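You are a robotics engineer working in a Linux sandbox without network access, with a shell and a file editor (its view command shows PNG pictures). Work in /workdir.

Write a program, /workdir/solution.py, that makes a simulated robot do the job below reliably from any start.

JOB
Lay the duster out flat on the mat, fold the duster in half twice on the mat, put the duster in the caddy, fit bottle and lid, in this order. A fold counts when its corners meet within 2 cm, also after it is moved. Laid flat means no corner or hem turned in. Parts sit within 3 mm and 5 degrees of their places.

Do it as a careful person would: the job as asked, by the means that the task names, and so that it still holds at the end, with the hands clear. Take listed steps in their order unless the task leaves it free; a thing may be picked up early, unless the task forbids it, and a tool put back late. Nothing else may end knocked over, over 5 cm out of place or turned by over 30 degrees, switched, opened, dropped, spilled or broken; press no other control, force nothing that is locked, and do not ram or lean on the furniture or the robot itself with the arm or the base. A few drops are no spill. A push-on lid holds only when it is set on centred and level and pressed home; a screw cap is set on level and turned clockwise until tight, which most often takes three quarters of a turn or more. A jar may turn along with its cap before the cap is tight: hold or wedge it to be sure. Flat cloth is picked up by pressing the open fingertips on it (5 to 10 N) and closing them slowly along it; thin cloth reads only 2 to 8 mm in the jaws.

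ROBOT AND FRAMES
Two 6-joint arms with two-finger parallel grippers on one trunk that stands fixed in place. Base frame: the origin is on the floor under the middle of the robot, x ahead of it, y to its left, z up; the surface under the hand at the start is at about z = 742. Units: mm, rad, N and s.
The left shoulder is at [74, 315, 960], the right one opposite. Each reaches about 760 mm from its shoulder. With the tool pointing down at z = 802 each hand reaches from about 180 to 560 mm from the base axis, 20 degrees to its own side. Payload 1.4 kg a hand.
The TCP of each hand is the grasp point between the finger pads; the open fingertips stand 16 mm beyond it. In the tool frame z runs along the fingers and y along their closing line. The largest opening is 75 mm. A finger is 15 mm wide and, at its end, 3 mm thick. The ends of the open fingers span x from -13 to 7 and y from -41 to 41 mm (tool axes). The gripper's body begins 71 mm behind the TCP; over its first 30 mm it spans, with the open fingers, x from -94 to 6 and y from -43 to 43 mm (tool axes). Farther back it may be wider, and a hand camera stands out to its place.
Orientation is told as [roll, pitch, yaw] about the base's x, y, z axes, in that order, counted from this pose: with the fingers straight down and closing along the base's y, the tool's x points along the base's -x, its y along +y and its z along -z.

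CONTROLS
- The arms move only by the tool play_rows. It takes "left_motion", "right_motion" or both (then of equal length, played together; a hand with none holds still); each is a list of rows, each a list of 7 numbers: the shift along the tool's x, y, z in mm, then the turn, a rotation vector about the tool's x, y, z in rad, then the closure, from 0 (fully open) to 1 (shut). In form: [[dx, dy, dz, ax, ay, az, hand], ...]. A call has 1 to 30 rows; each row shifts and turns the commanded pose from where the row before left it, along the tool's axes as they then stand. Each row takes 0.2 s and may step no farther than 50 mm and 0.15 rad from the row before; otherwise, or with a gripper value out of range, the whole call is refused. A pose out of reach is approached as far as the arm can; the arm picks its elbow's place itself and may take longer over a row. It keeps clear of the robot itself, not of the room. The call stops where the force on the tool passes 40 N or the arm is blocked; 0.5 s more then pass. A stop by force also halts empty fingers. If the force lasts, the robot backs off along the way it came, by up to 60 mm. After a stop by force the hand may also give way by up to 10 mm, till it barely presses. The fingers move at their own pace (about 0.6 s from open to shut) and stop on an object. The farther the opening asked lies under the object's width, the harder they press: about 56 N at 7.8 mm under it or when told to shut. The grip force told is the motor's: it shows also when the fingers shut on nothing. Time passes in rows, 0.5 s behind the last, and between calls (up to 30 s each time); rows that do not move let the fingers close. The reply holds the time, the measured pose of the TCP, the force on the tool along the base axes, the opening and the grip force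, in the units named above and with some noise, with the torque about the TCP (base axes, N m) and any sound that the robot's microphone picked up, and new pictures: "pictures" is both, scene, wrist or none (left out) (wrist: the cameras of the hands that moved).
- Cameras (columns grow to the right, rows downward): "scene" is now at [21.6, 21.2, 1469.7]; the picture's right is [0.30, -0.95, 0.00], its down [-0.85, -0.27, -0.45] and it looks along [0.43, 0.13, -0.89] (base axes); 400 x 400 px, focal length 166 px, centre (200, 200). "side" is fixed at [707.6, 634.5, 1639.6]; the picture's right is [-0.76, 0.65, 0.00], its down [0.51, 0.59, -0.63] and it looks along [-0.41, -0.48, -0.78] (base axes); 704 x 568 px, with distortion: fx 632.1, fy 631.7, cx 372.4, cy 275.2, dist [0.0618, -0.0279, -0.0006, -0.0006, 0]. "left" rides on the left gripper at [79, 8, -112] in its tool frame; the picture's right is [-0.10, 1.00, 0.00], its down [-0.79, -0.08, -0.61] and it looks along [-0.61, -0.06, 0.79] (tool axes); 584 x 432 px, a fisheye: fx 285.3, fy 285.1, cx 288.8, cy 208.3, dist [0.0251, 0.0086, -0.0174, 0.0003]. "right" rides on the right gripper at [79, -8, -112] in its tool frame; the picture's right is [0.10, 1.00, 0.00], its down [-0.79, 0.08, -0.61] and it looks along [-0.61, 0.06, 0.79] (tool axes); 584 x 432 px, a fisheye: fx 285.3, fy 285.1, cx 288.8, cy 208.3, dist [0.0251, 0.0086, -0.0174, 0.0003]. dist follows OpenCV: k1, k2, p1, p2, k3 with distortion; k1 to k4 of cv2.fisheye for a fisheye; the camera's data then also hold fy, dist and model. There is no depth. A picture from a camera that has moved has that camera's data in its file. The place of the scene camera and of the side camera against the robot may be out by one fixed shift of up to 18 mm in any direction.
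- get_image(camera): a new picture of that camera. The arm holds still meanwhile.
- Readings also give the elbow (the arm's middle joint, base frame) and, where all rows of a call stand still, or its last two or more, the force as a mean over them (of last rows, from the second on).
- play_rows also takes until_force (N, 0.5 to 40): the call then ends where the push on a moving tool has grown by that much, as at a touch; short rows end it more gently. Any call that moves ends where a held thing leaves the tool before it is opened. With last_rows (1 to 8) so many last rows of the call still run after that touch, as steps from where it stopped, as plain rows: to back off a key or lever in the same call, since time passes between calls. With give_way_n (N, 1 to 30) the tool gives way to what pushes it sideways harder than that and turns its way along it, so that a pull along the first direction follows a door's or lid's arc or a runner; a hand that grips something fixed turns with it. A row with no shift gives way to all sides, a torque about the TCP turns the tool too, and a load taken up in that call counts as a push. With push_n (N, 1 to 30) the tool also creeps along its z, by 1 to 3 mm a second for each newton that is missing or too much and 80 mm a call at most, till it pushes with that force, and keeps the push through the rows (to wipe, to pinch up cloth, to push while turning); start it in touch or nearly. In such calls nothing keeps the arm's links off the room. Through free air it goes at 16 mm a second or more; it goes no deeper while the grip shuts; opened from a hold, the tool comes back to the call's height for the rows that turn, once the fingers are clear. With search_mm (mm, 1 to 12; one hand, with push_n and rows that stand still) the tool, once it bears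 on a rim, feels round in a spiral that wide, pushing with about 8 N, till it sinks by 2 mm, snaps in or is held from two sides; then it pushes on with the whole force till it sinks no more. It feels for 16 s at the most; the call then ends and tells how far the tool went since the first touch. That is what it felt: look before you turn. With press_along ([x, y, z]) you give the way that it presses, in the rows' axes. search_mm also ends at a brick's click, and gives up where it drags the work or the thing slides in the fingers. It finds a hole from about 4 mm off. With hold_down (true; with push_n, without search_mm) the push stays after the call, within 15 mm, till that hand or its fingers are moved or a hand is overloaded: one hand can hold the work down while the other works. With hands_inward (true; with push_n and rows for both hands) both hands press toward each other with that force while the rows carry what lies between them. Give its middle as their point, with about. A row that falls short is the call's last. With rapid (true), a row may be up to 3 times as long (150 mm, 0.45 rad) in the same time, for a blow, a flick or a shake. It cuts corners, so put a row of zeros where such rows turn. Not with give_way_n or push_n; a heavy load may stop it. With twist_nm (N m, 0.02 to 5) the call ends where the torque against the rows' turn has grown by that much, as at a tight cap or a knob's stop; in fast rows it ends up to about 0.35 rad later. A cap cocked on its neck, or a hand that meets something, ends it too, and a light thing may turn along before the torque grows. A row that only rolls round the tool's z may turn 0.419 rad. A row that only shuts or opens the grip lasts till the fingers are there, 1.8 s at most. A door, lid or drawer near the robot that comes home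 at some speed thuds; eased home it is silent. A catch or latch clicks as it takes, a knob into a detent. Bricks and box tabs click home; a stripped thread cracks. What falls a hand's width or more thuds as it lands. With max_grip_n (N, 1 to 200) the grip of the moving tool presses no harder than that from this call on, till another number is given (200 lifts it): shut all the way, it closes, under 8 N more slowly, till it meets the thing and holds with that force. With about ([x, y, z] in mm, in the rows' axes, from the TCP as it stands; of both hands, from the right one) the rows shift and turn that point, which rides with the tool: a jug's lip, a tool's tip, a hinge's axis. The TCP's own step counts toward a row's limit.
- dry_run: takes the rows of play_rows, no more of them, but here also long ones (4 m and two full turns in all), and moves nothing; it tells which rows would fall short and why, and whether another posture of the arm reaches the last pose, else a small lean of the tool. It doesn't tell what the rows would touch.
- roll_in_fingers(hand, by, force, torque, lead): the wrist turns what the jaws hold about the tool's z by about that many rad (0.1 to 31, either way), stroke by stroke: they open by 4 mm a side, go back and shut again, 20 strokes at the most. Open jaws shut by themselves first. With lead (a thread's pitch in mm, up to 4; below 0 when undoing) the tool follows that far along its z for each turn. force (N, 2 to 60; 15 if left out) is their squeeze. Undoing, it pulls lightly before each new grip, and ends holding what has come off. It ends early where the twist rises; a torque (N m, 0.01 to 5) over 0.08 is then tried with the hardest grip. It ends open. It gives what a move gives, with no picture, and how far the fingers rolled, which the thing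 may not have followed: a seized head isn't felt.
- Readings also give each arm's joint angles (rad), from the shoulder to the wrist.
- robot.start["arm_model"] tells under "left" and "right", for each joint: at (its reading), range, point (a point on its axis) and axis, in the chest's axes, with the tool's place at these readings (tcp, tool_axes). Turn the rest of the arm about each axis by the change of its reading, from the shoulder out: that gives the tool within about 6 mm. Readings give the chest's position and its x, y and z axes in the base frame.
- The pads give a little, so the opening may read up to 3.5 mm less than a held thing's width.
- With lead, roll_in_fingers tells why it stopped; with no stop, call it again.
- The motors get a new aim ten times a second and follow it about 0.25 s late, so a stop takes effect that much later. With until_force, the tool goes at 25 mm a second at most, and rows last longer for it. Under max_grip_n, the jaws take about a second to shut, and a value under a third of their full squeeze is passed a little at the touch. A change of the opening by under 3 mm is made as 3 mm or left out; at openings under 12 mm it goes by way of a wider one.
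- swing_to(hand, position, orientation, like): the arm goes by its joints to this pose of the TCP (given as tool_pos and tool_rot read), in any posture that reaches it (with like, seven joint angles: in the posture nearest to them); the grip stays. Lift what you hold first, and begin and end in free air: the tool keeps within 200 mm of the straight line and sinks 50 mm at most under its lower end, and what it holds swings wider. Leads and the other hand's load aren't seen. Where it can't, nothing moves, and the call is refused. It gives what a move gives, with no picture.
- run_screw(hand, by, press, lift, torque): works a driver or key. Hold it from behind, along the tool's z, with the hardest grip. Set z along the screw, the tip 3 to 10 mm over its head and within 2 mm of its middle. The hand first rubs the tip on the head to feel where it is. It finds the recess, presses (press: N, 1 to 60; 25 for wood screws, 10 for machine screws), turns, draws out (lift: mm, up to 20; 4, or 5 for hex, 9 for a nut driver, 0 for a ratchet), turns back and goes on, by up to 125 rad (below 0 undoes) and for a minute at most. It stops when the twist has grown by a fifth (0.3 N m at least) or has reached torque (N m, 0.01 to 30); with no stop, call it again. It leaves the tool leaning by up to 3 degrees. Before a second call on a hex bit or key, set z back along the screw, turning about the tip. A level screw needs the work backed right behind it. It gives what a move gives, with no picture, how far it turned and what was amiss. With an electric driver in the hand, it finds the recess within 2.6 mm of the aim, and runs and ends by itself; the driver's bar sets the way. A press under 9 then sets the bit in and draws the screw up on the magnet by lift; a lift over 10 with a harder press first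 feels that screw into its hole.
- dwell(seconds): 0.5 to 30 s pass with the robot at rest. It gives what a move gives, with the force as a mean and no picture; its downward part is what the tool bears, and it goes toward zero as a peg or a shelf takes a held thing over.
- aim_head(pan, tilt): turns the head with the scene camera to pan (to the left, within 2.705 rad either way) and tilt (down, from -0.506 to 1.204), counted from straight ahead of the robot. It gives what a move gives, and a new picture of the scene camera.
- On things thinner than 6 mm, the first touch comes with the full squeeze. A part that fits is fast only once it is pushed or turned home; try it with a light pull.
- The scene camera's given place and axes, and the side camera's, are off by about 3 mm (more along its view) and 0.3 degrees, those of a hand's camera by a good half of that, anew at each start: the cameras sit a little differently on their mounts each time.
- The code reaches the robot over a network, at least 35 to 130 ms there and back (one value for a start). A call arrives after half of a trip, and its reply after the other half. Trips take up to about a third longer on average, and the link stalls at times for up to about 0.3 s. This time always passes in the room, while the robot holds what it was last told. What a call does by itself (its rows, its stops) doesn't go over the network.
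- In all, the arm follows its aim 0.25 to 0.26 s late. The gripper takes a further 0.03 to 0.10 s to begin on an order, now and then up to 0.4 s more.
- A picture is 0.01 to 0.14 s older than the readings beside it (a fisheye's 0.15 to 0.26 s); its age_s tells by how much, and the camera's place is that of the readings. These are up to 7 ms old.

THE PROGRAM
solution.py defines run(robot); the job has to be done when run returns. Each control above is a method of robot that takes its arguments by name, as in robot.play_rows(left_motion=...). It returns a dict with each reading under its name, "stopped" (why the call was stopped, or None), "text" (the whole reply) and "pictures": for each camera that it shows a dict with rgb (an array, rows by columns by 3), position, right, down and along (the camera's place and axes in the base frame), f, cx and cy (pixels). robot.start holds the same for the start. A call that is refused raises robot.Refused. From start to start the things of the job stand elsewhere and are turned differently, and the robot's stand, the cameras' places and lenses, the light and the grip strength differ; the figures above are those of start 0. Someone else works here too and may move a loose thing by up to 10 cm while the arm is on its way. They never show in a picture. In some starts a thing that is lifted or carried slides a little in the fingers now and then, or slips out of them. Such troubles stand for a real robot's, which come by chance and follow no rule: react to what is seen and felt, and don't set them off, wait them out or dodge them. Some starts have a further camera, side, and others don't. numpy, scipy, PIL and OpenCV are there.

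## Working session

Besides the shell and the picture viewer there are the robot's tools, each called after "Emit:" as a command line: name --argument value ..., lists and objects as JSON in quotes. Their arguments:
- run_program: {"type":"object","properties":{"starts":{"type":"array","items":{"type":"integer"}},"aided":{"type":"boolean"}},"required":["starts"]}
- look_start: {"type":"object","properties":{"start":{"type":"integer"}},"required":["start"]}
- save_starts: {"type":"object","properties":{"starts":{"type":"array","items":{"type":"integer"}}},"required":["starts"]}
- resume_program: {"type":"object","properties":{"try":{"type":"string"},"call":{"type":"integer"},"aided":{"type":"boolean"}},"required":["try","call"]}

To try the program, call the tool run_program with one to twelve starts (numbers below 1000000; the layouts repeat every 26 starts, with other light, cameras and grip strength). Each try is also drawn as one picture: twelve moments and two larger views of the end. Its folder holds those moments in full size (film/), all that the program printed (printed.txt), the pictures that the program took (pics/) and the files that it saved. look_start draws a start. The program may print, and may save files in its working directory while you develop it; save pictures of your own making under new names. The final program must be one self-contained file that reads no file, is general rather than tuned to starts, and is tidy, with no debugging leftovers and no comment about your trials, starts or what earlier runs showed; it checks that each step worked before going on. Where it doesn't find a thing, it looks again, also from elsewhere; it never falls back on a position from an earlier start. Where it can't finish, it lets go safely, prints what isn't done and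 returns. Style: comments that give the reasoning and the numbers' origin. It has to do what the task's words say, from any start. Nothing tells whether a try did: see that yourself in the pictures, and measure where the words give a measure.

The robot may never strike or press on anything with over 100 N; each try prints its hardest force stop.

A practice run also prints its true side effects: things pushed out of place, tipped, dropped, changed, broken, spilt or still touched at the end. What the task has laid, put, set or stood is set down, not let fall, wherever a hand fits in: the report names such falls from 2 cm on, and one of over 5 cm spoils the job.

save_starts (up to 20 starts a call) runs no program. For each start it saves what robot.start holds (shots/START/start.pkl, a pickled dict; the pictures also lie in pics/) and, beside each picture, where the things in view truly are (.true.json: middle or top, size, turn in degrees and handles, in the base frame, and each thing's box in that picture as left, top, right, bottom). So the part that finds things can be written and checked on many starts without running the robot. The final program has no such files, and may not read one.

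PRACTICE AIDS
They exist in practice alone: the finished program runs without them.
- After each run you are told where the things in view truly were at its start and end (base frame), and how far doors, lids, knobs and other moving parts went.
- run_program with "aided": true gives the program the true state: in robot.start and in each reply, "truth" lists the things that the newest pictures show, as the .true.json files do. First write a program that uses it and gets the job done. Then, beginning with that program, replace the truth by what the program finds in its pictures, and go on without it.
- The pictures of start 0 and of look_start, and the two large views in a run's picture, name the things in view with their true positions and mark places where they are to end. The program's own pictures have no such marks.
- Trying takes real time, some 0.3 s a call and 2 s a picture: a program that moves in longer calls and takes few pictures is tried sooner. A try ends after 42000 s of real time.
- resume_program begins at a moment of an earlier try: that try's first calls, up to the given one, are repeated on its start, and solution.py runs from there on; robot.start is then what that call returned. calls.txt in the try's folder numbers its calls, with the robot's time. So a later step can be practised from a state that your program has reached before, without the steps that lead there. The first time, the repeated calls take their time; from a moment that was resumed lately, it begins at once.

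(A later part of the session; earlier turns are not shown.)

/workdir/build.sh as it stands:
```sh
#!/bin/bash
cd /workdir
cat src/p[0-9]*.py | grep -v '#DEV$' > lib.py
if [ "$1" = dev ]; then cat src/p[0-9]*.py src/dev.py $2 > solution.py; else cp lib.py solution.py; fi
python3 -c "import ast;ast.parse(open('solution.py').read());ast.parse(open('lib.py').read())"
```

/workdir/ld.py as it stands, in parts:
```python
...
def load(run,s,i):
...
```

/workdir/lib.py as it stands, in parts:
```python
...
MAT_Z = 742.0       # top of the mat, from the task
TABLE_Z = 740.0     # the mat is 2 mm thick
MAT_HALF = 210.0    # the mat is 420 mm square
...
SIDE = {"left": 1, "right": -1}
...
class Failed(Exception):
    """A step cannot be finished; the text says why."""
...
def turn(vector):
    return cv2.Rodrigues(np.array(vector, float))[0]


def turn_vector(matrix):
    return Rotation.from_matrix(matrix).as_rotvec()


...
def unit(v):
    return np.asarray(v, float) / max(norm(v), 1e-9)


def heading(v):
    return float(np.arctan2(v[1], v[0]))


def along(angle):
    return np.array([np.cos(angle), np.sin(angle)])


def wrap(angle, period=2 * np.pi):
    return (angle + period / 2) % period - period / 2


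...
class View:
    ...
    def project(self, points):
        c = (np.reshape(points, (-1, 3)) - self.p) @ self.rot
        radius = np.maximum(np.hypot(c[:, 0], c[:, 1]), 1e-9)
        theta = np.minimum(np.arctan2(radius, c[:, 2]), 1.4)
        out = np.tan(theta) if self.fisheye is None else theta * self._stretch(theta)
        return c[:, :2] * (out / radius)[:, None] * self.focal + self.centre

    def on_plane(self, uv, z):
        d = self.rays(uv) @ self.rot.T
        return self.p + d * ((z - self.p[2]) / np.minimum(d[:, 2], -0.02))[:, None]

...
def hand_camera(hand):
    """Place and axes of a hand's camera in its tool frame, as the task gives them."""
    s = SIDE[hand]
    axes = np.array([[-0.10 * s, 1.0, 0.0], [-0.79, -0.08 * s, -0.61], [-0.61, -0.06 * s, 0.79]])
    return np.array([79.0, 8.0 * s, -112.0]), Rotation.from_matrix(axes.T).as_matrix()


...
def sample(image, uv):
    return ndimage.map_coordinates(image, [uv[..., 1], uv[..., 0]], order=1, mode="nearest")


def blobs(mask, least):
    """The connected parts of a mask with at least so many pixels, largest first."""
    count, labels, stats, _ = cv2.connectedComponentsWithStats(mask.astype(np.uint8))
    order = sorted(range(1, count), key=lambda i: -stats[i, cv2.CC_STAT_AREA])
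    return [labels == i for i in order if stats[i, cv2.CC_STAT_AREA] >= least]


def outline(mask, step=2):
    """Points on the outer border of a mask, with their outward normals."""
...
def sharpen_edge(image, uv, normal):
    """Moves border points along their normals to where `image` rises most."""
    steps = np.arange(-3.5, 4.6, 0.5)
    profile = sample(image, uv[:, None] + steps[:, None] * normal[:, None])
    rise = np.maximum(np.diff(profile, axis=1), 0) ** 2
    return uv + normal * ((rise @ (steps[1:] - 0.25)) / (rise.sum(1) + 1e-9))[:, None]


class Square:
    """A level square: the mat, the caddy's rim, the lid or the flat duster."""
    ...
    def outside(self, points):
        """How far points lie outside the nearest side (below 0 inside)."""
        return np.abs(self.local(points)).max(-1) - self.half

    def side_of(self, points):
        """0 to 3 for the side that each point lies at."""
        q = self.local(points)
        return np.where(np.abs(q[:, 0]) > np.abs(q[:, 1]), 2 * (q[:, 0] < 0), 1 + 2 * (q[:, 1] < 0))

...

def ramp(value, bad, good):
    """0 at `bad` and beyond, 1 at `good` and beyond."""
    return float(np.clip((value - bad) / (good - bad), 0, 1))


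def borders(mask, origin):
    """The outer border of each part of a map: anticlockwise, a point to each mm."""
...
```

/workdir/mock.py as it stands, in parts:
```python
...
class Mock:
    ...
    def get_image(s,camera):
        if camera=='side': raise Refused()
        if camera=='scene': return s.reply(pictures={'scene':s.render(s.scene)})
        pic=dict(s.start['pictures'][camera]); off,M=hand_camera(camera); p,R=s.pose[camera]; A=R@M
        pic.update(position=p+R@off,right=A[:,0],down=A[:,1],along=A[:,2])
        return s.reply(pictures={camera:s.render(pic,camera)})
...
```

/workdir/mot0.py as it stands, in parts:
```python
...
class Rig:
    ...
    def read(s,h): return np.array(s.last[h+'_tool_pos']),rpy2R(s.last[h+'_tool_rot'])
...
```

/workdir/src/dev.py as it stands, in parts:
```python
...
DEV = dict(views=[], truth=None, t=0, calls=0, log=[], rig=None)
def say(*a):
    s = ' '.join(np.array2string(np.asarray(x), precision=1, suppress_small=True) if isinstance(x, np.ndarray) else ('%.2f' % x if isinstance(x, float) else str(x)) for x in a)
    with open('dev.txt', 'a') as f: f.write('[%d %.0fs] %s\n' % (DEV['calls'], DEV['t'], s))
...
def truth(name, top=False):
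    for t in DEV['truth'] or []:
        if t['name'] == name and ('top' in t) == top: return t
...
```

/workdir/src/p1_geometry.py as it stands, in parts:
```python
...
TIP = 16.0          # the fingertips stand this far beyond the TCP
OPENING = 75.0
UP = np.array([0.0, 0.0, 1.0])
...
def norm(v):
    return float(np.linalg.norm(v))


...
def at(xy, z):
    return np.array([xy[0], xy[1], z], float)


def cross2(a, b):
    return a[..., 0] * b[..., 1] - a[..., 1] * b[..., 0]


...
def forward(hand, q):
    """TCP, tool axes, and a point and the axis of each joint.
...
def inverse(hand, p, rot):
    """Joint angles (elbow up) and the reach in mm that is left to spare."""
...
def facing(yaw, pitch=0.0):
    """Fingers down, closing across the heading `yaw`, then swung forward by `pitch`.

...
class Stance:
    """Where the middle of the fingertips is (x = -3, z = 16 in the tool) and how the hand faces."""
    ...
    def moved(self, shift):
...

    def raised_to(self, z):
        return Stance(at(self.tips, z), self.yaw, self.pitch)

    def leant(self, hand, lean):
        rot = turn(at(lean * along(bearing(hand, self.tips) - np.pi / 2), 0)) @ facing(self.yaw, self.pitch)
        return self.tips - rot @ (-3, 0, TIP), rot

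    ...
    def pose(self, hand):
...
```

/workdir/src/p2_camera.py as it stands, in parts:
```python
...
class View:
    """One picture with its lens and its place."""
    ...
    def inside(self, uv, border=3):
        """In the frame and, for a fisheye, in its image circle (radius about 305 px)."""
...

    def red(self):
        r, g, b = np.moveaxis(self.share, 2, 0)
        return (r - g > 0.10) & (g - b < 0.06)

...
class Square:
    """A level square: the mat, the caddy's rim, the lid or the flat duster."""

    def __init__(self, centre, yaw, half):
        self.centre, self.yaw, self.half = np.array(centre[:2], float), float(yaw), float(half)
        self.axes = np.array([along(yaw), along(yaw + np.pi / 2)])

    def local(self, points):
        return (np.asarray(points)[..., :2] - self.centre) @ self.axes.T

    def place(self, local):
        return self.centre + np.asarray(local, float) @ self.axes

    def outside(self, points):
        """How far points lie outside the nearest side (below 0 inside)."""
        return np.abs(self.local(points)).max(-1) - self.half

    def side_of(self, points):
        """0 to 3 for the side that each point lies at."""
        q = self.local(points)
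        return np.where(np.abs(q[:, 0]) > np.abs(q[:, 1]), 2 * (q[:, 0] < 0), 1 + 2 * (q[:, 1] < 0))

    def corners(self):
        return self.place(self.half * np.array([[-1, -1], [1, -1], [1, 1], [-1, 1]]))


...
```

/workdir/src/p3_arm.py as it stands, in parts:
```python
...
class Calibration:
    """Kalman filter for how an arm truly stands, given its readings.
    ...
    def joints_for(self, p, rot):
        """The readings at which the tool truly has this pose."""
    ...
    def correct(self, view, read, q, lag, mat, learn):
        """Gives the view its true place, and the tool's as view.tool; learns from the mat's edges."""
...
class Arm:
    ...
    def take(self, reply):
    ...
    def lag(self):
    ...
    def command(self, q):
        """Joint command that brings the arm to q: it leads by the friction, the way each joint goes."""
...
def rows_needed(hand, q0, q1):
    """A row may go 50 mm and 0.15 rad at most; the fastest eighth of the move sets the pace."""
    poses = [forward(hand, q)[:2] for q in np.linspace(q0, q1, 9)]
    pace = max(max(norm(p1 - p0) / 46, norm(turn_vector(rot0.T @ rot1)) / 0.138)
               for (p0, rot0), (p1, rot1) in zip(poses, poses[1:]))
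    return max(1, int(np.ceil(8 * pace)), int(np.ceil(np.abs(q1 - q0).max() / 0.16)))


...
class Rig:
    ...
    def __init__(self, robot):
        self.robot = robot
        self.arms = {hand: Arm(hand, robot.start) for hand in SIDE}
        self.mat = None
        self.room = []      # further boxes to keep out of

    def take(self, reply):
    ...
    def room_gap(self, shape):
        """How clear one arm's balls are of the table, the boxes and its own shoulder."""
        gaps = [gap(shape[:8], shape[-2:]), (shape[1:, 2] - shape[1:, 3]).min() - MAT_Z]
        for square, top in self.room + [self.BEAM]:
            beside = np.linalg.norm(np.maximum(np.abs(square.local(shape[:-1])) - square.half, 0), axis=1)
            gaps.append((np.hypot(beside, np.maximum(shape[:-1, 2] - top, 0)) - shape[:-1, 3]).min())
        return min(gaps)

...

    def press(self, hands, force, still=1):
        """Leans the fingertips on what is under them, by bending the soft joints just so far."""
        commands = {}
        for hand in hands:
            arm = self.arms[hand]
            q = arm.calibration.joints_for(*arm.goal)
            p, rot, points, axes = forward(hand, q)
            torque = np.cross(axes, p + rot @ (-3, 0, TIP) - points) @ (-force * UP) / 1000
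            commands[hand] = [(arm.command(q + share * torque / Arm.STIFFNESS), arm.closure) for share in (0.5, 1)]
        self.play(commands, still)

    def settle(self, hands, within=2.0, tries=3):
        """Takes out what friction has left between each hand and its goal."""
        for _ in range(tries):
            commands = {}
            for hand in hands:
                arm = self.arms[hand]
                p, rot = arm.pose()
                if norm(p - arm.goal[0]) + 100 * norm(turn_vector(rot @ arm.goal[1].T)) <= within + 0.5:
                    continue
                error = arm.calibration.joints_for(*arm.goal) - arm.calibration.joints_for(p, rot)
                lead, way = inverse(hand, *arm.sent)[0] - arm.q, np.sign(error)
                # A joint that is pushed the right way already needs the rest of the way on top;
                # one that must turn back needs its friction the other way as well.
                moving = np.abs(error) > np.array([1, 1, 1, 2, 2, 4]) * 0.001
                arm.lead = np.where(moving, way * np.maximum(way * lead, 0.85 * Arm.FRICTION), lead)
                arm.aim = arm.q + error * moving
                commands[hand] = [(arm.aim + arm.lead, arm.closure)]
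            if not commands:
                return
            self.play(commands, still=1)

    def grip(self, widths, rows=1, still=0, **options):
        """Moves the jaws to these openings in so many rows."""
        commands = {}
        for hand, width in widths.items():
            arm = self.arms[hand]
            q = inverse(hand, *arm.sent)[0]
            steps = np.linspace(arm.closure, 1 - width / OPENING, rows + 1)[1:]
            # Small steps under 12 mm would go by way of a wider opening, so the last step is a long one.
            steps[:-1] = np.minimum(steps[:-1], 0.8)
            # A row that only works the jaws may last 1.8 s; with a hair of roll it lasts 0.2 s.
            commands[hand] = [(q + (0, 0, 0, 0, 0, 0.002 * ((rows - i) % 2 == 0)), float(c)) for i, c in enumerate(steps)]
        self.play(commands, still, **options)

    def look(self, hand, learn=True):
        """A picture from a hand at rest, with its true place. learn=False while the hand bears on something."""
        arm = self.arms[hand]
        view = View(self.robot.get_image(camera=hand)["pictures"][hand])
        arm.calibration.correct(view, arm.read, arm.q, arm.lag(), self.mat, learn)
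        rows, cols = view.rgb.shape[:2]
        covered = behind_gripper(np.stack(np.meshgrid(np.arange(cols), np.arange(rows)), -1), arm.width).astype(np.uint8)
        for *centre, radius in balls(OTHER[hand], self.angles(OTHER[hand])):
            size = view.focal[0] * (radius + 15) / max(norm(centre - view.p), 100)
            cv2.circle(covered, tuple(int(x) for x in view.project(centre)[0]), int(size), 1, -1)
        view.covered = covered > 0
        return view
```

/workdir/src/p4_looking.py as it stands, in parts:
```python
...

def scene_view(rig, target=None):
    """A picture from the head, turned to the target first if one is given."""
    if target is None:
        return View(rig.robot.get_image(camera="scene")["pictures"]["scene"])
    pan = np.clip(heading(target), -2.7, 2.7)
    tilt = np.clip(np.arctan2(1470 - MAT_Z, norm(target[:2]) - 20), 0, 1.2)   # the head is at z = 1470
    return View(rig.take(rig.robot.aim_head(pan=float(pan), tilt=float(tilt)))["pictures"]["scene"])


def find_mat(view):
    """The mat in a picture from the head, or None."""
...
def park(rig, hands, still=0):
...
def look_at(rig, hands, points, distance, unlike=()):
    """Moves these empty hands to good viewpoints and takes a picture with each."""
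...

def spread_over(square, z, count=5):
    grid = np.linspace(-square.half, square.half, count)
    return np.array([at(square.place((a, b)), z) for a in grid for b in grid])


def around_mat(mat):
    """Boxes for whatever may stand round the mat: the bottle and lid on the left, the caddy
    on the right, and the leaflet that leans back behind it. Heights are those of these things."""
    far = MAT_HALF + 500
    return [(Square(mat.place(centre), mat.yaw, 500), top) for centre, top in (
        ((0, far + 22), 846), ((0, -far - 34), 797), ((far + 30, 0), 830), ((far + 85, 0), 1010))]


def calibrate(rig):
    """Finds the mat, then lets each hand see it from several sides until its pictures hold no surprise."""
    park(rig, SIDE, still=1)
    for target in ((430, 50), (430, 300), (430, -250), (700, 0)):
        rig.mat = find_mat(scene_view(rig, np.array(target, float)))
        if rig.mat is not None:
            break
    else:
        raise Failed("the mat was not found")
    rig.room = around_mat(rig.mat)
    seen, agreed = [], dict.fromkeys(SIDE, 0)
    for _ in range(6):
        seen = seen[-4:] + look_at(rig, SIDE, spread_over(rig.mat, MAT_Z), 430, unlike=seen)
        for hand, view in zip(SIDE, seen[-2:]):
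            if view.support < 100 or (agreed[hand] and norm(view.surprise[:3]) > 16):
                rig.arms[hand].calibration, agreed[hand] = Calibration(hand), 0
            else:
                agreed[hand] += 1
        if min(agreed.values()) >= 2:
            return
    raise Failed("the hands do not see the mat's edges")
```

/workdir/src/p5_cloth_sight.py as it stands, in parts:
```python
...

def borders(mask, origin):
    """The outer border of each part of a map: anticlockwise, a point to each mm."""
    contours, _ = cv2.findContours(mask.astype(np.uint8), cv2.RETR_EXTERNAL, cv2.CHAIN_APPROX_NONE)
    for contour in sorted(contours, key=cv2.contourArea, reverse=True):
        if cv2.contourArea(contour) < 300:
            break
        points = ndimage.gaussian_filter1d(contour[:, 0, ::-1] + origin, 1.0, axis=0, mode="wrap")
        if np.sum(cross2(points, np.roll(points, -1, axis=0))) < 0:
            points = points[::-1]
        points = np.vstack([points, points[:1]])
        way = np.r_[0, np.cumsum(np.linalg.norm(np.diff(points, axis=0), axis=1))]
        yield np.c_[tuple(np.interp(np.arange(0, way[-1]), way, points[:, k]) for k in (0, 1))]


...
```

```bash
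cd /workdir; mkdir -p old; cp -r src old/src_009; python3 - <<'E'
import re
def sub(f,a,b):
    s=open(f).read(); assert s.count(a)==1,(f,a,s.count(a)); open(f,'w').write(s.replace(a,b))
g='src/p1_geometry.py'
sub(g,'''def cross2(a, b):''','''def ramp(value, bad, good):
    """0 at `bad` and beyond, 1 at `good` and beyond."""
    return np.clip((value - bad) / (good - bad), 0, 1)


def cross2(a, b):''')
sub(g,'''    def raised_to(self, z):
        return Stance(at(self.tips, z), self.yaw, self.pitch)
''','''    def raised_to(self, z):
        return Stance(at(self.tips, z), self.yaw, self.pitch)

    def pointing(self):
        return facing(self.yaw, self.pitch)[:, 2]
''')
c='src/p2_camera.py'
sub(c,'''    def red(self):''','''    def cyan(self):
        """0 to 1. Of its excess of blue over red, the mat has about 0.44 in green too, the bottle 0.16 more."""
        r, g, b = np.moveaxis(self.share, 2, 0)
        hue, blue = (g - r) / np.maximum(b - r, 0.01), self.blue()
        mat = np.median(hue[blue]) if blue.sum() > 5000 else 0.44
        return ramp(hue - mat, 0.03, 0.13) * ramp(b - r, 0.09, 0.2) * (hue < 0.85)

    def ridges(self):
        """Thin bright lines stand out here, by about 0.17 for the caddy's rim."""
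        shade = np.log(self.rgb.sum(2, dtype=np.float32) + 30)
        return cv2.GaussianBlur(shade, (0, 0), 0.8) - cv2.GaussianBlur(shade, (0, 0), 2.5)

    def red(self):''')
sub(c,'''    """A level square: the mat, the caddy's rim, the lid or the flat duster."""

    def __init__(self, centre, yaw, half):
        self.centre, self.yaw, self.half = np.array(centre[:2], float), float(yaw), float(half)''','''    """A level square, such as the mat or the caddy's rim; with two halves, a rectangle."""

    def __init__(self, centre, yaw, half):
        self.centre, self.yaw, self.half = np.array(centre[:2], float), float(yaw), np.array(half, float)''')
sub(c,'''        return np.abs(self.local(points)).max(-1) - self.half
''','''        return (np.abs(self.local(points)) - self.half).max(-1)

    def distance(self, points):
        return np.linalg.norm(np.maximum(np.abs(self.local(points)) - self.half, 0), axis=-1)

    def nearest(self, point, margin):
        """The place nearest to the point that lies this far inside."""
        play = np.maximum(self.half - margin, 0)
        return self.place(np.clip(self.local(point), -play, play))
''')
a='src/p3_arm.py'
sub(a,'''    """A row may go 50 mm and 0.15 rad at most; the fastest eighth of the move sets the pace."""''','''    """A row may go 50 mm and 0.15 rad at most; the fastest eighth of the move sets the pace.

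    Shoulder and elbow lift the arm's weight, and fall behind if asked for more than 0.1 rad a row."""''')
sub(a,'''int(np.ceil(np.abs(q1 - q0).max() / 0.16)))''','''int(np.ceil((np.abs(q1 - q0) / (.14, .1, .1, .16, .16, .16)).max())))''')
sub(a,'''        self.room = []      # further boxes to keep out of
''','''        self.floor = None   # the part of the mat that is clear of other things
        self.room = {}      # further boxes to keep out of, by name
''')
sub(a,'''        for square, top in self.room + [self.BEAM]:
            beside = np.linalg.norm(np.maximum(np.abs(square.local(shape[:-1])) - square.half, 0), axis=1)
            gaps.append((np.hypot(beside, np.maximum(shape[:-1, 2] - top, 0)) - shape[:-1, 3]).min())''','''        for square, top in [*self.room.values(), self.BEAM]:
            gaps.append((np.hypot(square.distance(shape), np.maximum(shape[:, 2] - top, 0)) - shape[:, 3])[:-1].min())''')
s=open(a).read()
i,j=s.index('    def press(self'),s.index('    def settle(')
s=s[:i]+'''    def bearing_down(self, hand, stance, force):
        """The joint command that leans the fingertips on what is under them, by bending the soft joints just so far."""
        arm = self.arms[hand]
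        arm.stance, arm.goal = stance, stance.pose(hand)
        q = arm.calibration.joints_for(*arm.goal)
        p, rot, points, axes = forward(hand, q)
        torque = np.cross(axes, p + rot @ (-3, 0, TIP) - points) @ (-force * UP) / 1000
        return arm.command(q + torque / Arm.STIFFNESS)

    def press(self, hands, force, still=1):
        self.play({hand: [(self.bearing_down(hand, self.arms[hand].stance, share * force), self.arms[hand].closure)
                          for share in (0.5, 1)] for hand in hands}, still)

    def rub(self, shifts, widths, force, rows, still=1):
        """Slides the hands by these shifts with a downward force, while the jaws go to these openings."""
        commands = {}
        for hand, shift in shifts.items():
            arm = self.arms[hand]
            start, closures = arm.stance, np.linspace(arm.closure, 1 - widths[hand] / OPENING, rows + 1)[1:]
            if norm(np.diff(closures)):
                # Small steps under 12 mm would go by way of a wider opening, so that part is one step.
                closures[:-1] = np.minimum(closures[:-1], 0.8)
            # A row that only works the jaws may last 1.8 s; with a hair of roll it lasts 0.2 s.
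            commands[hand] = [(self.bearing_down(hand, start.moved(shift * (i + 1) / rows), force)
                               + (0, 0, 0, 0, 0, 0.002 * ((rows - i) % 2 == 0)), float(closure))
                              for i, closure in enumerate(closures)]
        self.play(commands, still)

'''+s[j:]
i,j=s.index('    def grip(self'),s.index('        rows, cols = view.rgb.shape[:2]\n        covered')
s=s[:i]+'''    def grip(self, widths, still=0, **options):
        """Moves the jaws to these openings; the row lasts until they are there."""
        self.play({hand: [(inverse(hand, *self.arms[hand].sent)[0], 1 - width / OPENING)]
                   for hand, width in widths.items()}, still, **options)

    def look(self, hand, learn=True):
        """A picture from a hand at rest, with its true place. learn=False while the hand bears on something."""
        arm = self.arms[hand]
        for _ in range(2):
            before = arm.read[0]
            view = View(self.take(self.robot.get_image(camera=hand))["pictures"][hand])
            # The picture is older than the readings, so it is of use only if the arm had come to rest.
            if norm(arm.read[0] - before) < 0.6:
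                break
            self.take(self.robot.dwell(seconds=0.5))
        arm.calibration.correct(view, arm.read, arm.q, arm.lag(), self.mat, learn)
'''+s[j:]
open(a,'w').write(s)
E
python3 - <<'E'
import pickle
st=pickle.load(open('/workdir/shots/0/start.pkl','rb')); print(st.keys())
E
grep -n "get_image" runs/009_start0/calls.txt | head -3; ls runs/009_start0/pics | head; cat runs/009_start0/pics/*left.json | head -30 | cut -c1-600
```

```text
dict_keys(['stopped', 'text', 't', 'left_tool_pos', 'left_tool_rot', 'left_force', 'left_torque', 'left_width', 'left_finger_force', 'left_joint angles', 'left_elbow', 'right_tool_pos', 'right_tool_rot', 'right_force', 'right_torque', 'right_width', 'right_finger_force', 'right_joint angles', 'right_elbow', 'chest position', 'chest axes', 'head pan, tilt', 'pictures', 'arm_model'])
4:4 10.9 s get_image
5:5 11.2 s get_image
7:7 16.7 s get_image
000_left.json
000_left.png
000_right.json
000_right.png
000_scene.json
000_scene.png
000_side.json
000_side.png
002_scene.json
002_scene.png
{"position": [134.8, 519.6, 1084.7], "right": [0.09, 0.9959, 0.0027], "down": [0.7896, -0.0731, 0.6093], "along": [0.607, -0.0527, -0.793], "f": 285.3, "cx": 288.8, "cy": 208.3, "fy": 285.1, "dist": [0.0251, 0.0086, -0.0174, 0.0003], "model": "fisheye", "age_s": 0.201}{"position": [355.8, 439.7, 1104.3], "right": [0.8384, 0.4174, 0.3505], "down": [-0.0269, -0.6106, 0.7914], "along": [0.5443, -0.6731, -0.5007], "f": 285.3, "cx": 288.8, "cy": 208.3, "fy": 285.1, "dist": [0.0251, 0.0086, -0.0174, 0.0003], "model": "fisheye", "age_s": 0.21}{"position": [236.9, 366.8, 1121.2], "right": [0.761, 0.34
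```

```bash
cd /workdir; python3 - <<'E'
from lib import *
import pickle
for s in (0,1,2,3,7,15):
    st=pickle.load(open(f'shots/{s}/start.pkl','rb'))
    for h in SIDE:
        a=Arm(h,st); v=View(st['pictures'][h]); o,m=hand_camera(h)
        print(s,h,(a.read[1].T@(v.p-a.read[0])).round(1),np.degrees(turn_vector(m.T@a.read[1].T@v.rot)).round(2),v.focal,v.centre, list(st['pictures']), np.round(st[h+'_tool_rot'],4))
E
grep -n "get_image" -A3 runs/003_start0/printed.txt | head; grep -rn "keys" runs/003_start0/solution.py | head -3; head -c 1500 runs/003_start0/printed.txt
```

```text
0 left [  79.2    7.9 -112.2] [-0.18 -0.02 -0.2 ] [285.3 285.1] [288.3 207.8] ['scene', 'right', 'left', 'side'] [0.005 0.005 0.007]
0 right [  79.4   -7.2 -111.7] [-0.18 -0.05  0.01] [285.3 285.1] [288.3 207.8] ['scene', 'right', 'left', 'side'] [ 0.002 -0.005  0.012]
1 left [  78.6    8.  -111.9] [-0.1  -0.09 -0.08] [285.3 285.1] [288.3 207.8] ['scene', 'right', 'left', 'side'] [0.007 0.008 0.01 ]
1 right [  79.1   -6.8 -111.7] [-0.12 -0.17  0.21] [285.3 285.1] [288.3 207.8] ['scene', 'right', 'left', 'side'] [-0.003 -0.007  0.012]
2 left [  78.9    7.7 -112.2] [ 0.    0.11 -0.18] [285.3 285.1] [288.3 207.8] ['scene', 'right', 'left', 'side'] [0.004 0.002 0.007]
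2 right [  78.4   -8.1 -112.1] [-0.    0.06  0.06] [285.3 285.1] [288.3 207.8] ['scene', 'right', 'left', 'side'] [ 0.003 -0.005  0.01 ]
3 left [  78.8    7.8 -112.3] [-0.03  0.02 -0.07] [285.3 285.1] [288.3 207.8] ['scene', 'right', 'left', 'side'] [0.    0.019 0.009]
3 right [  79.4   -7.8 -111.9] [-0.04 -0.05  0.13] [285.3 285.1] [288.3 207.8] ['scene', 'right', 'left', 'side'] [ 0.012 -0.002  0.004]
7 left [  79.2    7.2 -112. ] [-0.16  0.07 -0.06] [285.3 285.1] [288.3 207.8] ['scene', 'right', 'left', 'side'] [ 0.01  -0.01   0.011]
7 right [  78.5   -8.3 -111.8] [-0.07 -0.13  0.13] [285.3 285.1] [288.3 207.8] ['scene', 'right', 'left', 'side'] [-0.002 -0.01   0.009]
15 left [  79.     7.7 -111.9] [-0.1   0.1  -0.11] [285.3 285.1] [288.3 207.8] ['scene', 'right', 'left', 'side'] [ 0.016 -0.002  0.005]
15 right [  78.8   -8.9 -111.6] [-0.07  0.01  0.13] [285.3 285.1] [288.3 207.8] ['scene', 'right', 'left', 'side'] [ 0.002 -0.009  0.01 ]
/workdir/runs/003_start0 ['Refused', 'start']
[{'name': 'duster', 'centre': [467.0, 121.0, 766.0], 'corners': [[543.0, 183.0, 746.0], [515.0, 227.0, 743.0], [412.0, 44.0, 755.0], [478.0, 26.0, 743.0]], 'top_z': 810.0, 'own_corners': [[461.0, 108.0, 743.0], [478.0, 26.0, 743.0], [466.0, 182.0, 780.0], [530.0, 202.0, 743.0]], 'lies_open': 0.2}, {'name': 'mat', 'top': [380.0, 100.0, 742.0], 'size': [410.0, 410.0], 'yaw': -90.0}, {'name': 'caddy', 'top': [340.0, -245.0, 744.0], 'size': [188.0, 188.0], 'yaw': -90.0}, {'name': 'polish bottle', 'centre': [534.0, 366.0, 792.0], 'size': [32.0, 32.0, 104.0], 'yaw': 109.0, 'tilt': 0, 'foot_top_z': [740.0, 844.0]}, {'name': 'caddy lid', 'centre': [282.0, 457.0, 760.0], 'size': [198.0, 198.0, 40.0], 'yaw': -96.0, 'tilt': 0, 'foot_top_z': [740.0, 780.0]}, {'name': 'caddy', 'centre': [364.0, -245.0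, 767.0], 'size': [196.0, 244.0, 55.0], 'yaw': -90.0, 'tilt': 0, 'foot_top_z': [740.0, 795.0]}]
0.0 [271.7, -21.4, 975.6] [0.002, -0.005, 0.012] [-0.2, 0.2, -0.7] 74.9 None
0.8 [271.6, -21.2, 975.6] [0.002, -0.005, 0.014] [-0.2, 0.7, 1.1] 74.9 None
1.6 [271.6, -21.2, 975.6] [0.002, -0.005, 0.014] [-0.1, -0.1, -1.1] 74.9 None
2.4 [271.6, -21.2, 975.6] [0.002, -0.005, 0.014] [-0.2, 0.4, 0.6] 74.9 None
t: 2.4
left_tool_pos: [213.5, 512.8, 972.1]
left_tool_rot: [0.005, 0.005, 0.007]
left_force: [-0.5, 0.5, -0.7]
left_mean force: [0.1, -0.01, 0.02]
left_torque: [0.02, 0.02, -0.01]
left_width: 74.9
left_finger_force: 0.1
left_joint angles: [-0.82, 0.07,
```

```bash
cd /workdir; python3 - <<'E'
def sub(f,a,b):
    s=open(f).read(); assert s.count(a)==1,(f,a,s.count(a)); open(f,'w').write(s.replace(a,b))
a='src/p3_arm.py'
sub(a,'''        for _ in range(2):
            before = arm.read[0]
            view = View(self.take(self.robot.get_image(camera=hand))["pictures"][hand])
            # The picture is older than the readings, so it is of use only if the arm had come to rest.
            if norm(arm.read[0] - before) < 0.6:
                break
            self.take(self.robot.dwell(seconds=0.5))
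''','''        for _ in range(4):
            view = View(self.robot.get_image(camera=hand)["pictures"][hand])
            # A picture is older than its given place, so it is of use only if the arm had come to rest.
            if norm(view.p - arm.read[0] - arm.read[1] @ hand_camera(hand)[0]) < 2.5:
                break
            say('stale', norm(view.p - arm.read[0] - arm.read[1] @ hand_camera(hand)[0])) #DEV
            self.take(self.robot.dwell(seconds=0.5))
''')
l='src/p4_looking.py'
s=open(l).read()
s=s.replace('''def scene_view(rig, target=None):
    """A picture from the head, turned to the target first if one is given."""
    if target is None:
        return View(rig.robot.get_image(camera="scene")["pictures"]["scene"])
''','''def scene_view(rig, target):
    """A picture from the head, turned to the target."""
''')
i=s.index('def spread_over')
s=s[:i]+'''def spread_over(square, z, count=5):
    grid = np.linspace(-1, 1, count)
    return np.array([at(square.place(square.half * np.array([a, b])), z) for a in grid for b in grid])


def leaflet_boxes(mat, foot):
    """The leaflet stands behind the job's things and leans back; it is 265 mm high."""
    return {"leaflet's foot": (Square(mat.place((foot + 530, 0)), mat.yaw, 500), 830.0),
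            "leaflet's top": (Square(mat.place((foot + 585, 0)), mat.yaw, 500), 1010.0)}


def calibrate(rig):
    """Finds the mat, then lets each hand see it from several sides until its pictures hold no surprise."""
    park(rig, SIDE, still=1)
    for target in ((430, 50), (430, 300), (430, -250), (700, 0)):
        rig.mat = find_mat(scene_view(rig, np.array(target, float)))
        if rig.mat is not None:
            break
    else:
        raise Failed("the mat was not found")
    # Until the things are found, the hands keep above the tallest of them, the bottle.
    rig.room = {"things": (Square(rig.mat.centre, 0, 2000), 846.0), **leaflet_boxes(rig.mat, MAT_HALF)}
    seen, agreed = [], dict.fromkeys(SIDE, 0)
    for _ in range(6):
        seen = seen[-4:] + look_at(rig, SIDE, spread_over(rig.mat, MAT_Z), 430, unlike=seen)
        for hand, view in zip(SIDE, seen[-2:]):
            if view.support < 100 or (agreed[hand] and norm(view.surprise[:3]) > 16):
                rig.arms[hand].calibration, agreed[hand] = Calibration(hand), 0
            else:
                agreed[hand] += 1
        if min(agreed.values()) >= 2:
            break
    else:
        raise Failed("the hands do not see the mat's edges")
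    # The head's camera may be out by 18 mm. That now shows as a shift of both arms'
    # bases; moving the mat instead keeps the sums about reach right.
    shift = np.mean([arm.calibration.mean[24:26] for arm in rig.arms.values()], axis=0)
    rig.mat.centre -= shift
    for arm in rig.arms.values():
        arm.calibration.mean[24:26] -= shift
        arm.goal = arm.pose()
'''
open(l,'w').write(s)
E
git mv 2>/dev/null; mv src/p6_cloth_work.py src/p7_cloth_work.py; mv src/p5_cloth_sight.py src/p6_cloth_sight.py
cat > src/p5_parts_sight.py <<'E'


# ----------------------------------------------------------------------------
# Seeing the caddy, its lid and the bottle (sizes measured in the hands' pictures)
# ----------------------------------------------------------------------------

RIM_Z, RIM_HALF, FLOOR_Z = 795.0, 96.3, 744.0       # the caddy; its walls are 3 mm thick
WELL_Z, WELL_RADIUS, WELL_OFFSET = 775.0, 18.6, 125.7
LID_HALF = 99.0
PLATE, LIP, KNOB = 12.0, 8.0, 25.0      # plate's top and underside over the lid's foot; knob's disc over the plate
# The bottle from the foot up: (height, radius) of the rings of each band, and whether it is cyan.
BOTTLE_BANDS = [([(0, 16), (32, 16)], 1), ([(32, 16), (76, 16)], 0),
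                ([(76, 16), (81, 15.6), (86, 13), (89, 9.5)], 1), ([(89, 9.5), (104, 9.5)], 0)]


def climb(score, x, steps, halvings=4):
    """The nearest maximum of a score, by ever smaller steps."""
    x, best = np.array(x, float), score(x)
    for size in 0.5 ** np.arange(halvings):
        for _ in range(12):
            value, trial = max(((score(x + move), x + move) for move in size * np.vstack([np.diag(steps), -np.diag(steps)])),
                               key=lambda pair: pair[0])
            if value <= best:
                break
            best, x = value, trial
    return x, best


def in_sight(view, uv):
    return view.inside(uv) & (sample(view.covered.view(np.uint8), uv) == 0)


def well_of(caddy):
    """The caddy's yaw points at its well."""
    return caddy.place((WELL_OFFSET, 0))


def find_caddy(view, region):
    """The caddy within a region, by the thin bright lines of its rim and of its well; or None."""
    ridges, steps = np.minimum(view.ridges(), 0.25), np.linspace(-0.9, 0.9, 25)
    sides = RIM_HALF * np.array([np.outer(steps, along(a + np.pi / 2)) + along(a) for a in np.arange(4) * np.pi / 2])
    ring = (WELL_OFFSET, 0) + WELL_RADIUS * along(np.linspace(0, 2 * np.pi, 36, endpoint=False)).T

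    def lines(x):
        """How bright the four sides and the ring are where they show, and how much of each shows."""
        caddy, found = Square(x[:2], x[2], RIM_HALF), []
        for line, z in [*((side, RIM_Z) for side in sides), (ring, WELL_Z)]:
            uv = view.project(np.c_[caddy.place(line), np.full(len(line), z)])
            seen = in_sight(view, uv)
            found.append((np.sum(sample(ridges, uv) * seen) / (seen.sum() + 1), seen.mean()))
        return np.array(found).T

    def score(x):
        bright, seen = lines(x)
        return bright @ seen

    cells = np.arange(-130, 2 * region.half.max() + 131, 2.0) - region.half.max()
    grid = np.stack(np.meshgrid(region.centre[0] + cells, region.centre[1] + cells, [RIM_Z], indexing="ij"), -1)[:, :, 0]
    uv = view.project(grid).reshape(len(cells), len(cells), 2)
    level = cv2.GaussianBlur(np.maximum(sample(ridges, uv), 0) * in_sight(view, uv), (0, 0), 1.0)
    guesses = []
    for yaw in np.arange(0, np.pi / 2, 0.04):
        frame = np.zeros((141, 141), np.float32)
        corners = Square((70, 70), yaw, RIM_HALF / 2).corners()
        cv2.polylines(frame, [np.round(corners[:, ::-1] * 16).astype(np.int32)], True, 1.0, shift=4)
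        fit = cv2.filter2D(level, -1, frame / frame.sum(), borderType=cv2.BORDER_CONSTANT)
        guesses.append((fit.max(), *grid.reshape(-1, 3)[fit.argmax(), :2], yaw))
    for _, *guess in sorted(guesses, reverse=True)[:3]:
        x = climb(lambda x: score(x), guess, (1.5, 1.5, 0.015), 2)[0]
        x = max((x + (0, 0, k * np.pi / 2) for k in range(4)), key=score)
        x = climb(score, x, (0.6, 0.6, 0.006))[0]
        bright, seen = lines(x)
        if np.sum(seen[:4] > 0.4) >= 3 and seen[4] > 0.4 and bright[seen > 0.4].min() > 0.05:
            return Square(x[:2], wrap(x[2]), RIM_HALF)
    return None


def red_edges(view):
    """For each red thing, the free points of its outline to a fraction of a pixel, with their normals."""
    for part in blobs(view.red(), 1500):
        uv, normal = outline(part)
        ok = in_sight(view, uv + 4 * normal)
        if ok.sum() > 60:
            yield sharpen_edge(view.smooth[..., 1] - view.smooth[..., 0], uv[ok], normal[ok]), normal[ok]


def fit_lid(view, uv, p, rot, doubt):
    """The pose of the lid's plate whose edges pass through these pixels, near the given one; or None.

    `doubt` is how far that may be out: along x, y and z, then about them."""
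    rays = view.rays(uv) @ view.rot.T

    def on_plate(x):
        axes = turn(x[3:]) @ rot
        eye, d = (view.p - p - x[:3]) @ axes, rays @ axes
        return eye[:2] - d[:, :2] * (eye[2] / np.minimum(d[:, 2], -0.05))[:, None]

    plate, x = Square((0, 0), 0, LID_HALF), np.zeros(6)
    for scale in (4.0, 0.6):
        # Some 300 edge points err together, so the doubt weighs as if they were a few.
        x = least_squares(lambda x: np.r_[np.arctan(plate.outside(on_plate(x)) / scale) * scale, 1.5 * x / doubt],
                          x, x_scale=doubt).x
    near = np.abs(plate.outside(on_plate(x))) < 2
    sides = np.bincount(plate.side_of(on_plate(x))[near], minlength=4)
    return (p + x[:3], turn(x[3:]) @ rot) if near.mean() > 0.7 and np.sum(sides > 12) >= 3 else None


def find_lid(view, z=TABLE_Z + PLATE, doubt=(20, 20, 2, 0.01, 0.01, 0.3)):
    """The pose of the lid's plate if it lies about level at this height, or None."""
    for uv, normal in red_edges(view):
        points = view.on_plane(uv, z)[:, :2]
        tangent = np.c_[-normal[:, 1], normal[:, 0]]
        way = view.on_plane(uv + tangent, z)[:, :2] - points
        yaw = np.angle(np.sum(np.exp(4j * np.arctan2(way[:, 1], way[:, 0])))) / 4
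        local = Square((0, 0), yaw, 0).local(points)
        low, high = np.percentile(local, [2, 98], axis=0)
        # Of a side that is hidden, only the opposite one tells the middle.
        for x in (low[0] + LID_HALF, high[0] - LID_HALF):
            for y in (low[1] + LID_HALF, high[1] - LID_HALF):
                lid = fit_lid(view, uv, at(Square((0, 0), yaw, 0).place((x, y)), z), turn(yaw * UP), np.array(doubt))
                if lid is not None:
                    return lid
    return None


class BottleMatch:
    """Compares a picture's cyan with that of a bottle drawn at a given foot and axis."""

    FINE = 3    # drawing cells to a pixel

    def __init__(self, view, cyan, around):
        middle, size = view.project(around)[0], int(view.focal[0] * 75 / norm(around - view.p))
        self.view, self.corner = view, np.round(middle) - size
        cells = np.arange(2 * size * self.FINE) / self.FINE
        uv = np.stack(np.meshgrid(self.corner[0] + cells, self.corner[1] + cells), -1)
        self.seen = in_sight(view, uv).astype(np.float32)
        self.cyan = (sample(cyan, uv) * self.seen).astype(np.float32)

    def __call__(self, foot, axis=UP):
        """0 to 1: the overlap of the two as a share of their union."""
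        across = unit(np.cross(axis, (0.3, 0.2, 0.9)))
        circle = along(np.linspace(0, 2 * np.pi, 24, endpoint=False)).T @ [across, np.cross(axis, across)]
        drawn = np.zeros_like(self.cyan)
        for rings, cyan in BOTTLE_BANDS[::1 if (self.view.p - foot) @ axis > 52 else -1]:
            uv = self.view.project([foot + height * axis + radius * circle for height, radius in rings])
            hull = cv2.convexHull(np.round((uv - self.corner) * self.FINE * 16).astype(np.int32))
            cv2.fillConvexPoly(drawn, hull, float(cyan), shift=4)
        drawn *= self.seen
        return float(np.minimum(drawn, self.cyan).sum() / (np.maximum(drawn, self.cyan).sum() + 100))


def find_bottle(view, z=TABLE_Z):
    """Where the bottle's foot stands, or None. Each cyan patch is tried as its shoulder and as its foot."""
    cyan, best = view.cyan(), (0.5, None)
    for part in blobs((cyan > 0.5) & ~view.covered, 25)[:8]:
        for height in (82, 16):
            foot = at(view.on_plane(np.argwhere(part).mean(0)[::-1], z + height)[0], z)
            if norm(foot - view.p) < 800:
                match = BottleMatch(view, cyan, foot + 52 * UP)
                xy, value = climb(lambda xy: match(at(xy, z)), foot[:2], (4, 4))
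                best = max(best, (value, at(xy, z)), key=lambda b: b[0])
    return best[1]
E
python3 - <<'E'
f='/workdir/src/p6_cloth_sight.py'; s=open(f).read()
i=s.index('def ramp'); j=s.index('def borders'); s=s[:i]+s[j:]
open(f,'w').write(s)
E
./build.sh; cat > t20.py <<'E'
from ld import *
import time,sys
for s in range(12):
  for i in range(6,15):
    v=load('009',s,i)
    if v.label!='look_at': continue
    t0=time.time(); txt=f'{s} {i} {v.hand[0]} sup {v.support}'
    t=v.truth['caddy lid']; l=find_lid(v)
    if l: txt+=' lid %s %.1f'%((l[0]-t['centre']-v.off).round(1),np.degrees(wrap(heading(l[1][:,0])-np.radians(t['yaw']),np.pi/2)))
    t1=time.time(); b=find_bottle(v)
    if b is not None: txt+=' bottle %s %.2f'%((b-v.truth['polish bottle']['centre']-v.off)[:2].round(1),BottleMatch(v,v.cyan(),b+52*UP)(b))
    t2=time.time(); c=find_caddy(v,Square(v.mat.place((0,-380)),0,200))
    if c: txt+=' caddy %s %.1f'%((c.centre-(v.truth['caddyT']['top']+v.off)[:2]).round(1),np.degrees(c.yaw))
    print(txt,'  t %.1f %.1f %.1f'%(t1-t0,t2-t1,time.time()-t2))
E
python3 t20.py
```

```text
0 6 l sup 159 lid [-0.9  0.4 -7.2] 0.5 bottle [ 1.8 -1.3] 0.75   t 0.0 0.1 0.7
0 7 l sup 136 lid [-1.  -0.1 -8.2] 0.6   t 0.0 0.0 0.5
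0 8 l sup 121 lid [-1.8 -0.4 -7.7] 0.5   t 0.0 0.0 0.5
0 9 l sup 256 bottle [-0.1  1. ] 0.74   t 0.9 0.4 0.8
0 10 l sup 299 lid [-0.7 -0.3 -8.1] 0.6 bottle [0.1 0.2] 0.82   t 0.0 0.5 0.8
0 11 r sup 211 caddy [1.1 0.9] 0.0   t 0.2 0.0 0.5
0 12 r sup 165 caddy [1.  1.5] -0.1   t 0.3 0.0 0.5
0 13 l sup 248   t 0.4 0.1 0.6
0 14 r sup 358 bottle [-0.1  3.1] 0.70   t 0.3 0.1 0.7
1 6 l sup 186 lid [-1.5 -0.6 -8.5] -0.2 bottle [ 0.3 -0.8] 0.70   t 0.0 0.2 0.7
1 7 l sup 83 lid [-1.2 -0.7 -7.8] -0.1   t 0.0 0.0 0.5
1 8 l sup 143 lid [-0.8 -1.6 -8. ] -0.2 bottle [ 3.3 -3.8] 0.54   t 0.0 0.2 0.7
1 9 l sup 294 bottle [-1.3  0.1] 0.76   t 0.5 0.3 0.7
1 10 l sup 323 bottle [-0.1  0. ] 0.79   t 0.5 0.8 0.5
1 11 r sup 214 caddy [2.1 0.7] 0.2   t 0.3 0.0 0.5
1 12 r sup 138 caddy [1.5 3.6] -0.1   t 0.0 0.0 0.5
1 13 l sup 257   t 0.2 0.0 0.7
1 14 r sup 283 bottle [-0.6  2.6] 0.66   t 0.0 0.1 0.5
2 6 l sup 183 lid [ 0.9 -0.4 -7.7] 0.4 bottle [ 2.  -0.4] 0.65   t 0.0 0.2 0.6
2 7 l sup 88 lid [-0.  -0.9 -8.4] 0.5   t 0.0 0.0 0.5
2 8 l sup 121 lid [ 1.  -1.6 -9.1] 0.3 bottle [ 4.2 -1.6] 0.63   t 0.0 0.2 0.5
2 9 l sup 248 lid [ 0.8 -0.3 -8.2] 0.4 bottle [ 1.4 -0.2] 0.72   t 0.0 0.3 0.6
2 10 l sup 256 lid [ 1.1 -0.9 -8.6] 0.3 bottle [ 2.3 -1.2] 0.81   t 0.0 0.4 0.5
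2 11 r sup 212 caddy [0.  0.8] -0.1   t 0.2 0.0 0.5
2 12 r sup 146 caddy [1.4 3.5] -0.4   t 0.0 0.0 0.6
2 13 l sup 250   t 0.3 0.1 0.8
2 14 r sup 291 bottle [2.4 4. ] 0.68   t 0.0 0.1 0.6
3 6 l sup 139 lid [-2.4 -0.  -6.6] 0.5 bottle [2.  0.8] 0.74   t 0.0 0.2 0.6
3 7 l sup 56 lid [-1.  -0.1 -6.3] 0.5 bottle [3.3 0.1] 0.81   t 0.0 0.2 0.4
3 8 l sup 60 lid [-1.  -0.4 -6.9] 0.5 bottle [ 1.1 -0.6] 0.79   t 0.0 0.2 0.5
3 9 l sup 101 lid [-0.7 -0.  -6.4] 0.6 bottle [0.4 0.6] 0.71   t 0.0 0.2 0.6
3 10 l sup 0 lid [-1.1  0.7 -7. ] 0.5 bottle [0.4 1.8] 0.83   t 0.0 0.4 0.5
3 11 r sup 138 caddy [1.9 4. ] -0.2   t 0.0 0.0 0.5
3 12 r sup 199 caddy [2.2 1.2] 0.1   t 0.1 0.2 0.5
3 13 l sup 294 lid [-0.7 -0.2 -7.8] 0.4 bottle [3.  1.6] 0.76   t 0.0 0.1 1.0
3 14 r sup 266 bottle [1.7 1.1] 0.78   t 0.0 0.2 0.7
4 6 l sup 199 lid [-0.7 -0.2 -7.6] -0.1 bottle [ 1.3 -1.1] 0.74   t 0.0 0.2 0.7
4 7 l sup 249 lid [-0.4 -0.4 -8. ] -0.1   t 0.0 0.0 0.8
4 8 l sup 116 lid [-0.7 -0.3 -7.1] -0.1   t 0.0 0.0 0.5
4 9 l sup 274 lid [-0.7 -0.4 -8. ] 0.0 bottle [-0.3  0. ] 0.72   t 0.0 0.3 0.6
4 10 l sup 261 bottle [ 0.4 -0.5] 0.80   t 0.1 0.4 0.7
4 11 r sup 182 caddy [3.4 1.2] 0.2   t 0.0 0.0 0.5
4 12 r sup 179 caddy [1.9 0.6] 0.3   t 0.3 0.1 0.5
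4 13 l sup 286   t 0.3 0.0 0.7
4 14 r sup 296 bottle [0.1 2.7] 0.72   t 0.1 0.3 0.6
5 6 l sup 134 lid [ 1.2 -0.1 -7.2] -0.3 bottle [1.5 0.2] 0.61   t 0.0 0.1 0.6
5 7 l sup 191 lid [ 1.1 -0.3 -7.7] -0.4   t 0.0 0.0 0.8
5 8 l sup 101 lid [ 2.1 -0.1 -6.5] -0.3 bottle [1.4 2.8] 0.80   t 0.1 0.3 0.5
5 9 l sup 0 lid [ 2.1  1.1 -8. ] -0.4 bottle [2.1 1.7] 0.75   t 0.0 0.2 0.7
5 10 l sup 0 bottle [4.2 0.9] 0.78   t 0.1 0.7 0.8
5 11 r sup 187 caddy [0.6 0.6] 0.0   t 0.2 0.0 0.4
5 12 r sup 152 caddy [-0.6  1.7] -0.3   t 0.4 0.0 0.4
5 13 l sup 189 lid [ 1.7  0.4 -8.7] -0.4   t 0.0 0.1 0.6
5 14 r sup 191   t 0.0 0.0 0.6
6 6 l sup 150 lid [-0.5 -0.9 -7.2] -0.1 bottle [ 1.6 -0.1] 0.75   t 0.0 0.2 0.6
6 7 l sup 159 lid [ 1.7  0.2 -6.5] -0.3 bottle [ 2.2 -2.4] 0.82   t 0.0 0.3 0.7
6 8 l sup 85 lid [-14.6  -5.  -18.1] -1.0 bottle [-9.6 -4.5] 0.67   t 0.1 0.6 0.6
6 9 l sup 0   t 0.2 0.2 0.8
6 10 l sup 227 lid [ 1.  -0.9 -8.2] -0.3 bottle [ 1.1 -1.5] 0.82   t 0.0 0.8 0.5
6 11 r sup 143 caddy [2.  1.9] -0.1   t 0.0 0.0 0.5
6 12 r sup 143 caddy [0.1 0.7] -0.1   t 0.2 0.0 0.5
6 13 l sup 250   t 0.2 0.0 0.7
6 14 r sup 308   t 0.0 0.0 0.6
7 6 l sup 190 lid [-0.4 -0.  -8.3] -0.0 bottle [ 2.  -1.3] 0.78   t 0.0 0.2 0.6
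7 7 l sup 94 lid [ 0.4  0.1 -7.9] -0.0   t 0.0 0.0 0.5
7 8 l sup 170 lid [-0.8  0.4 -7.4] 0.0 bottle [-0.5  0.8] 0.66   t 0.0 0.4 0.8
7 9 l sup 106 bottle [0.2 0.2] 0.69   t 0.0 0.2 0.6
7 10 l sup 113 lid [-0.4  0.2 -7.8] -0.1 bottle [ 0.6 -0.6] 0.81   t 0.0 0.4 0.5
7 11 r sup 203 caddy [0.5 0.6] 0.0   t 0.2 0.0 0.5
7 12 r sup 187 caddy [1.  0.7] 0.0   t 0.3 0.0 0.5
7 13 l sup 241   t 0.2 0.0 0.7
7 14 r sup 338 bottle [0.8 2.2] 0.65   t 0.0 0.1 0.7
8 6 l sup 199 lid [ 1.  -0.1 -7.9] 0.3 bottle [ 4.  -1.7] 0.77   t 0.0 0.2 1.5
8 7 l sup 249 lid [ 0.9 -0.3 -8.4] 0.3   t 0.0 0.0 0.7
8 8 l sup 139 lid [ 0.9  0.1 -9. ] 0.3 bottle [ 2.2 -0.5] 0.82   t 0.0 0.3 0.8
8 9 l sup 115 bottle [ 2.1 -0.3] 0.75   t 0.0 0.4 0.6
8 10 l sup 211 bottle [ 1.8 -1.5] 0.83   t 0.1 0.4 0.9
8 11 r sup 164 caddy [-0.   1.2] -0.1   t 0.4 0.0 0.5
8 12 r sup 160 bottle [3.5 2.9] 0.65 caddy [-0.   0.9] -0.2   t 0.2 0.1 0.5
8 13 l sup 231   t 0.4 0.0 0.7
8 14 r sup 298 bottle [2.8 1.2] 0.68   t 0.3 0.2 0.6
9 6 l sup 156 lid [ 0.4  0.3 -7.7] -0.2 bottle [3.4 0.1] 0.62   t 0.0 0.2 0.9
9 7 l sup 208 lid [ 0.6  0.2 -7.7] -0.3 bottle [ 0.5 -1.4] 0.60   t 0.0 0.1 0.8
9 8 l sup 131 lid [ 0.9  0.3 -7. ] -0.3 bottle [3.3 1. ] 0.73   t 0.0 0.3 0.6
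9 9 l sup 134 bottle [0.7 0.4] 0.59   t 0.1 0.4 0.6
9 10 l sup 215 lid [ 1.   0.2 -7.2] -0.3 bottle [ 0.9 -0.9] 0.74   t 0.0 0.5 0.7
9 11 r sup 201 bottle [-0.2  4.5] 0.66 caddy [0.1 0.9] -0.1   t 0.2 0.1 0.5
9 12 r sup 207 caddy [0.7 3.3] -0.1   t 0.0 0.0 0.6
9 13 l sup 204   t 0.0 0.0 0.6
9 14 r sup 296 bottle [1.7 3.6] 0.71   t 0.2 0.1 0.6
10 6 l sup 169 lid [-0.   0.4 -7. ] 0.5 bottle [ 1.8 -0.3] 0.68   t 0.0 0.2 0.6
10 7 l sup 97 lid [ 1.2  0.2 -7.6] 0.4   t 0.0 0.0 0.5
10 8 l sup 87 lid [ 2.4 -1.4 -9. ] 0.4 bottle [ 5.2 -2.5] 0.61   t 0.0 0.2 0.5
10 9 l sup 167 lid [ 1.   0.8 -7.3] 0.5 bottle [1.3 1.4] 0.70   t 0.0 0.2 0.5
10 10 l sup 233 lid [ 0.6 -0.3 -8.2] 0.4 bottle [ 1.6 -0.5] 0.78   t 0.0 0.4 0.4
10 11 r sup 199 caddy [-0.4  0.6] -0.1   t 0.3 0.0 0.4
10 12 r sup 155 caddy [1.6 2.9] -0.3   t 0.0 0.0 0.4
10 13 l sup 271   t 0.2 0.1 0.7
10 14 r sup 314 bottle [-0.2  4.4] 0.63   t 0.2 0.1 0.6
11 6 l sup 99 lid [-0.5 -0.4 -7.5] 0.1 bottle [2.6 0. ] 0.71   t 0.0 0.1 0.4
11 7 l sup 186 lid [-0.3 -0.1 -8.8] 0.1   t 0.0 0.1 0.7
11 8 l sup 102 lid [ 1.   0.1 -6.2] 0.1 bottle [ 5.  -0.9] 0.84   t 0.0 0.2 0.6
11 9 l sup 72 bottle [0.5 0.4] 0.75   t 0.1 0.3 0.5
11 10 l sup 152 bottle [ 1. -1.] 0.76   t 0.1 0.4 0.5
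11 11 r sup 206 caddy [-0.   0.6] -0.0   t 0.2 0.0 0.5
11 12 r sup 136 caddy [0.9 2.6] -0.2   t 0.0 0.0 0.5
11 13 l sup 209   t 0.0 0.0 0.7
11 14 r sup 281 bottle [2.4 3.9] 0.64   t 0.0 0.1 0.8
```

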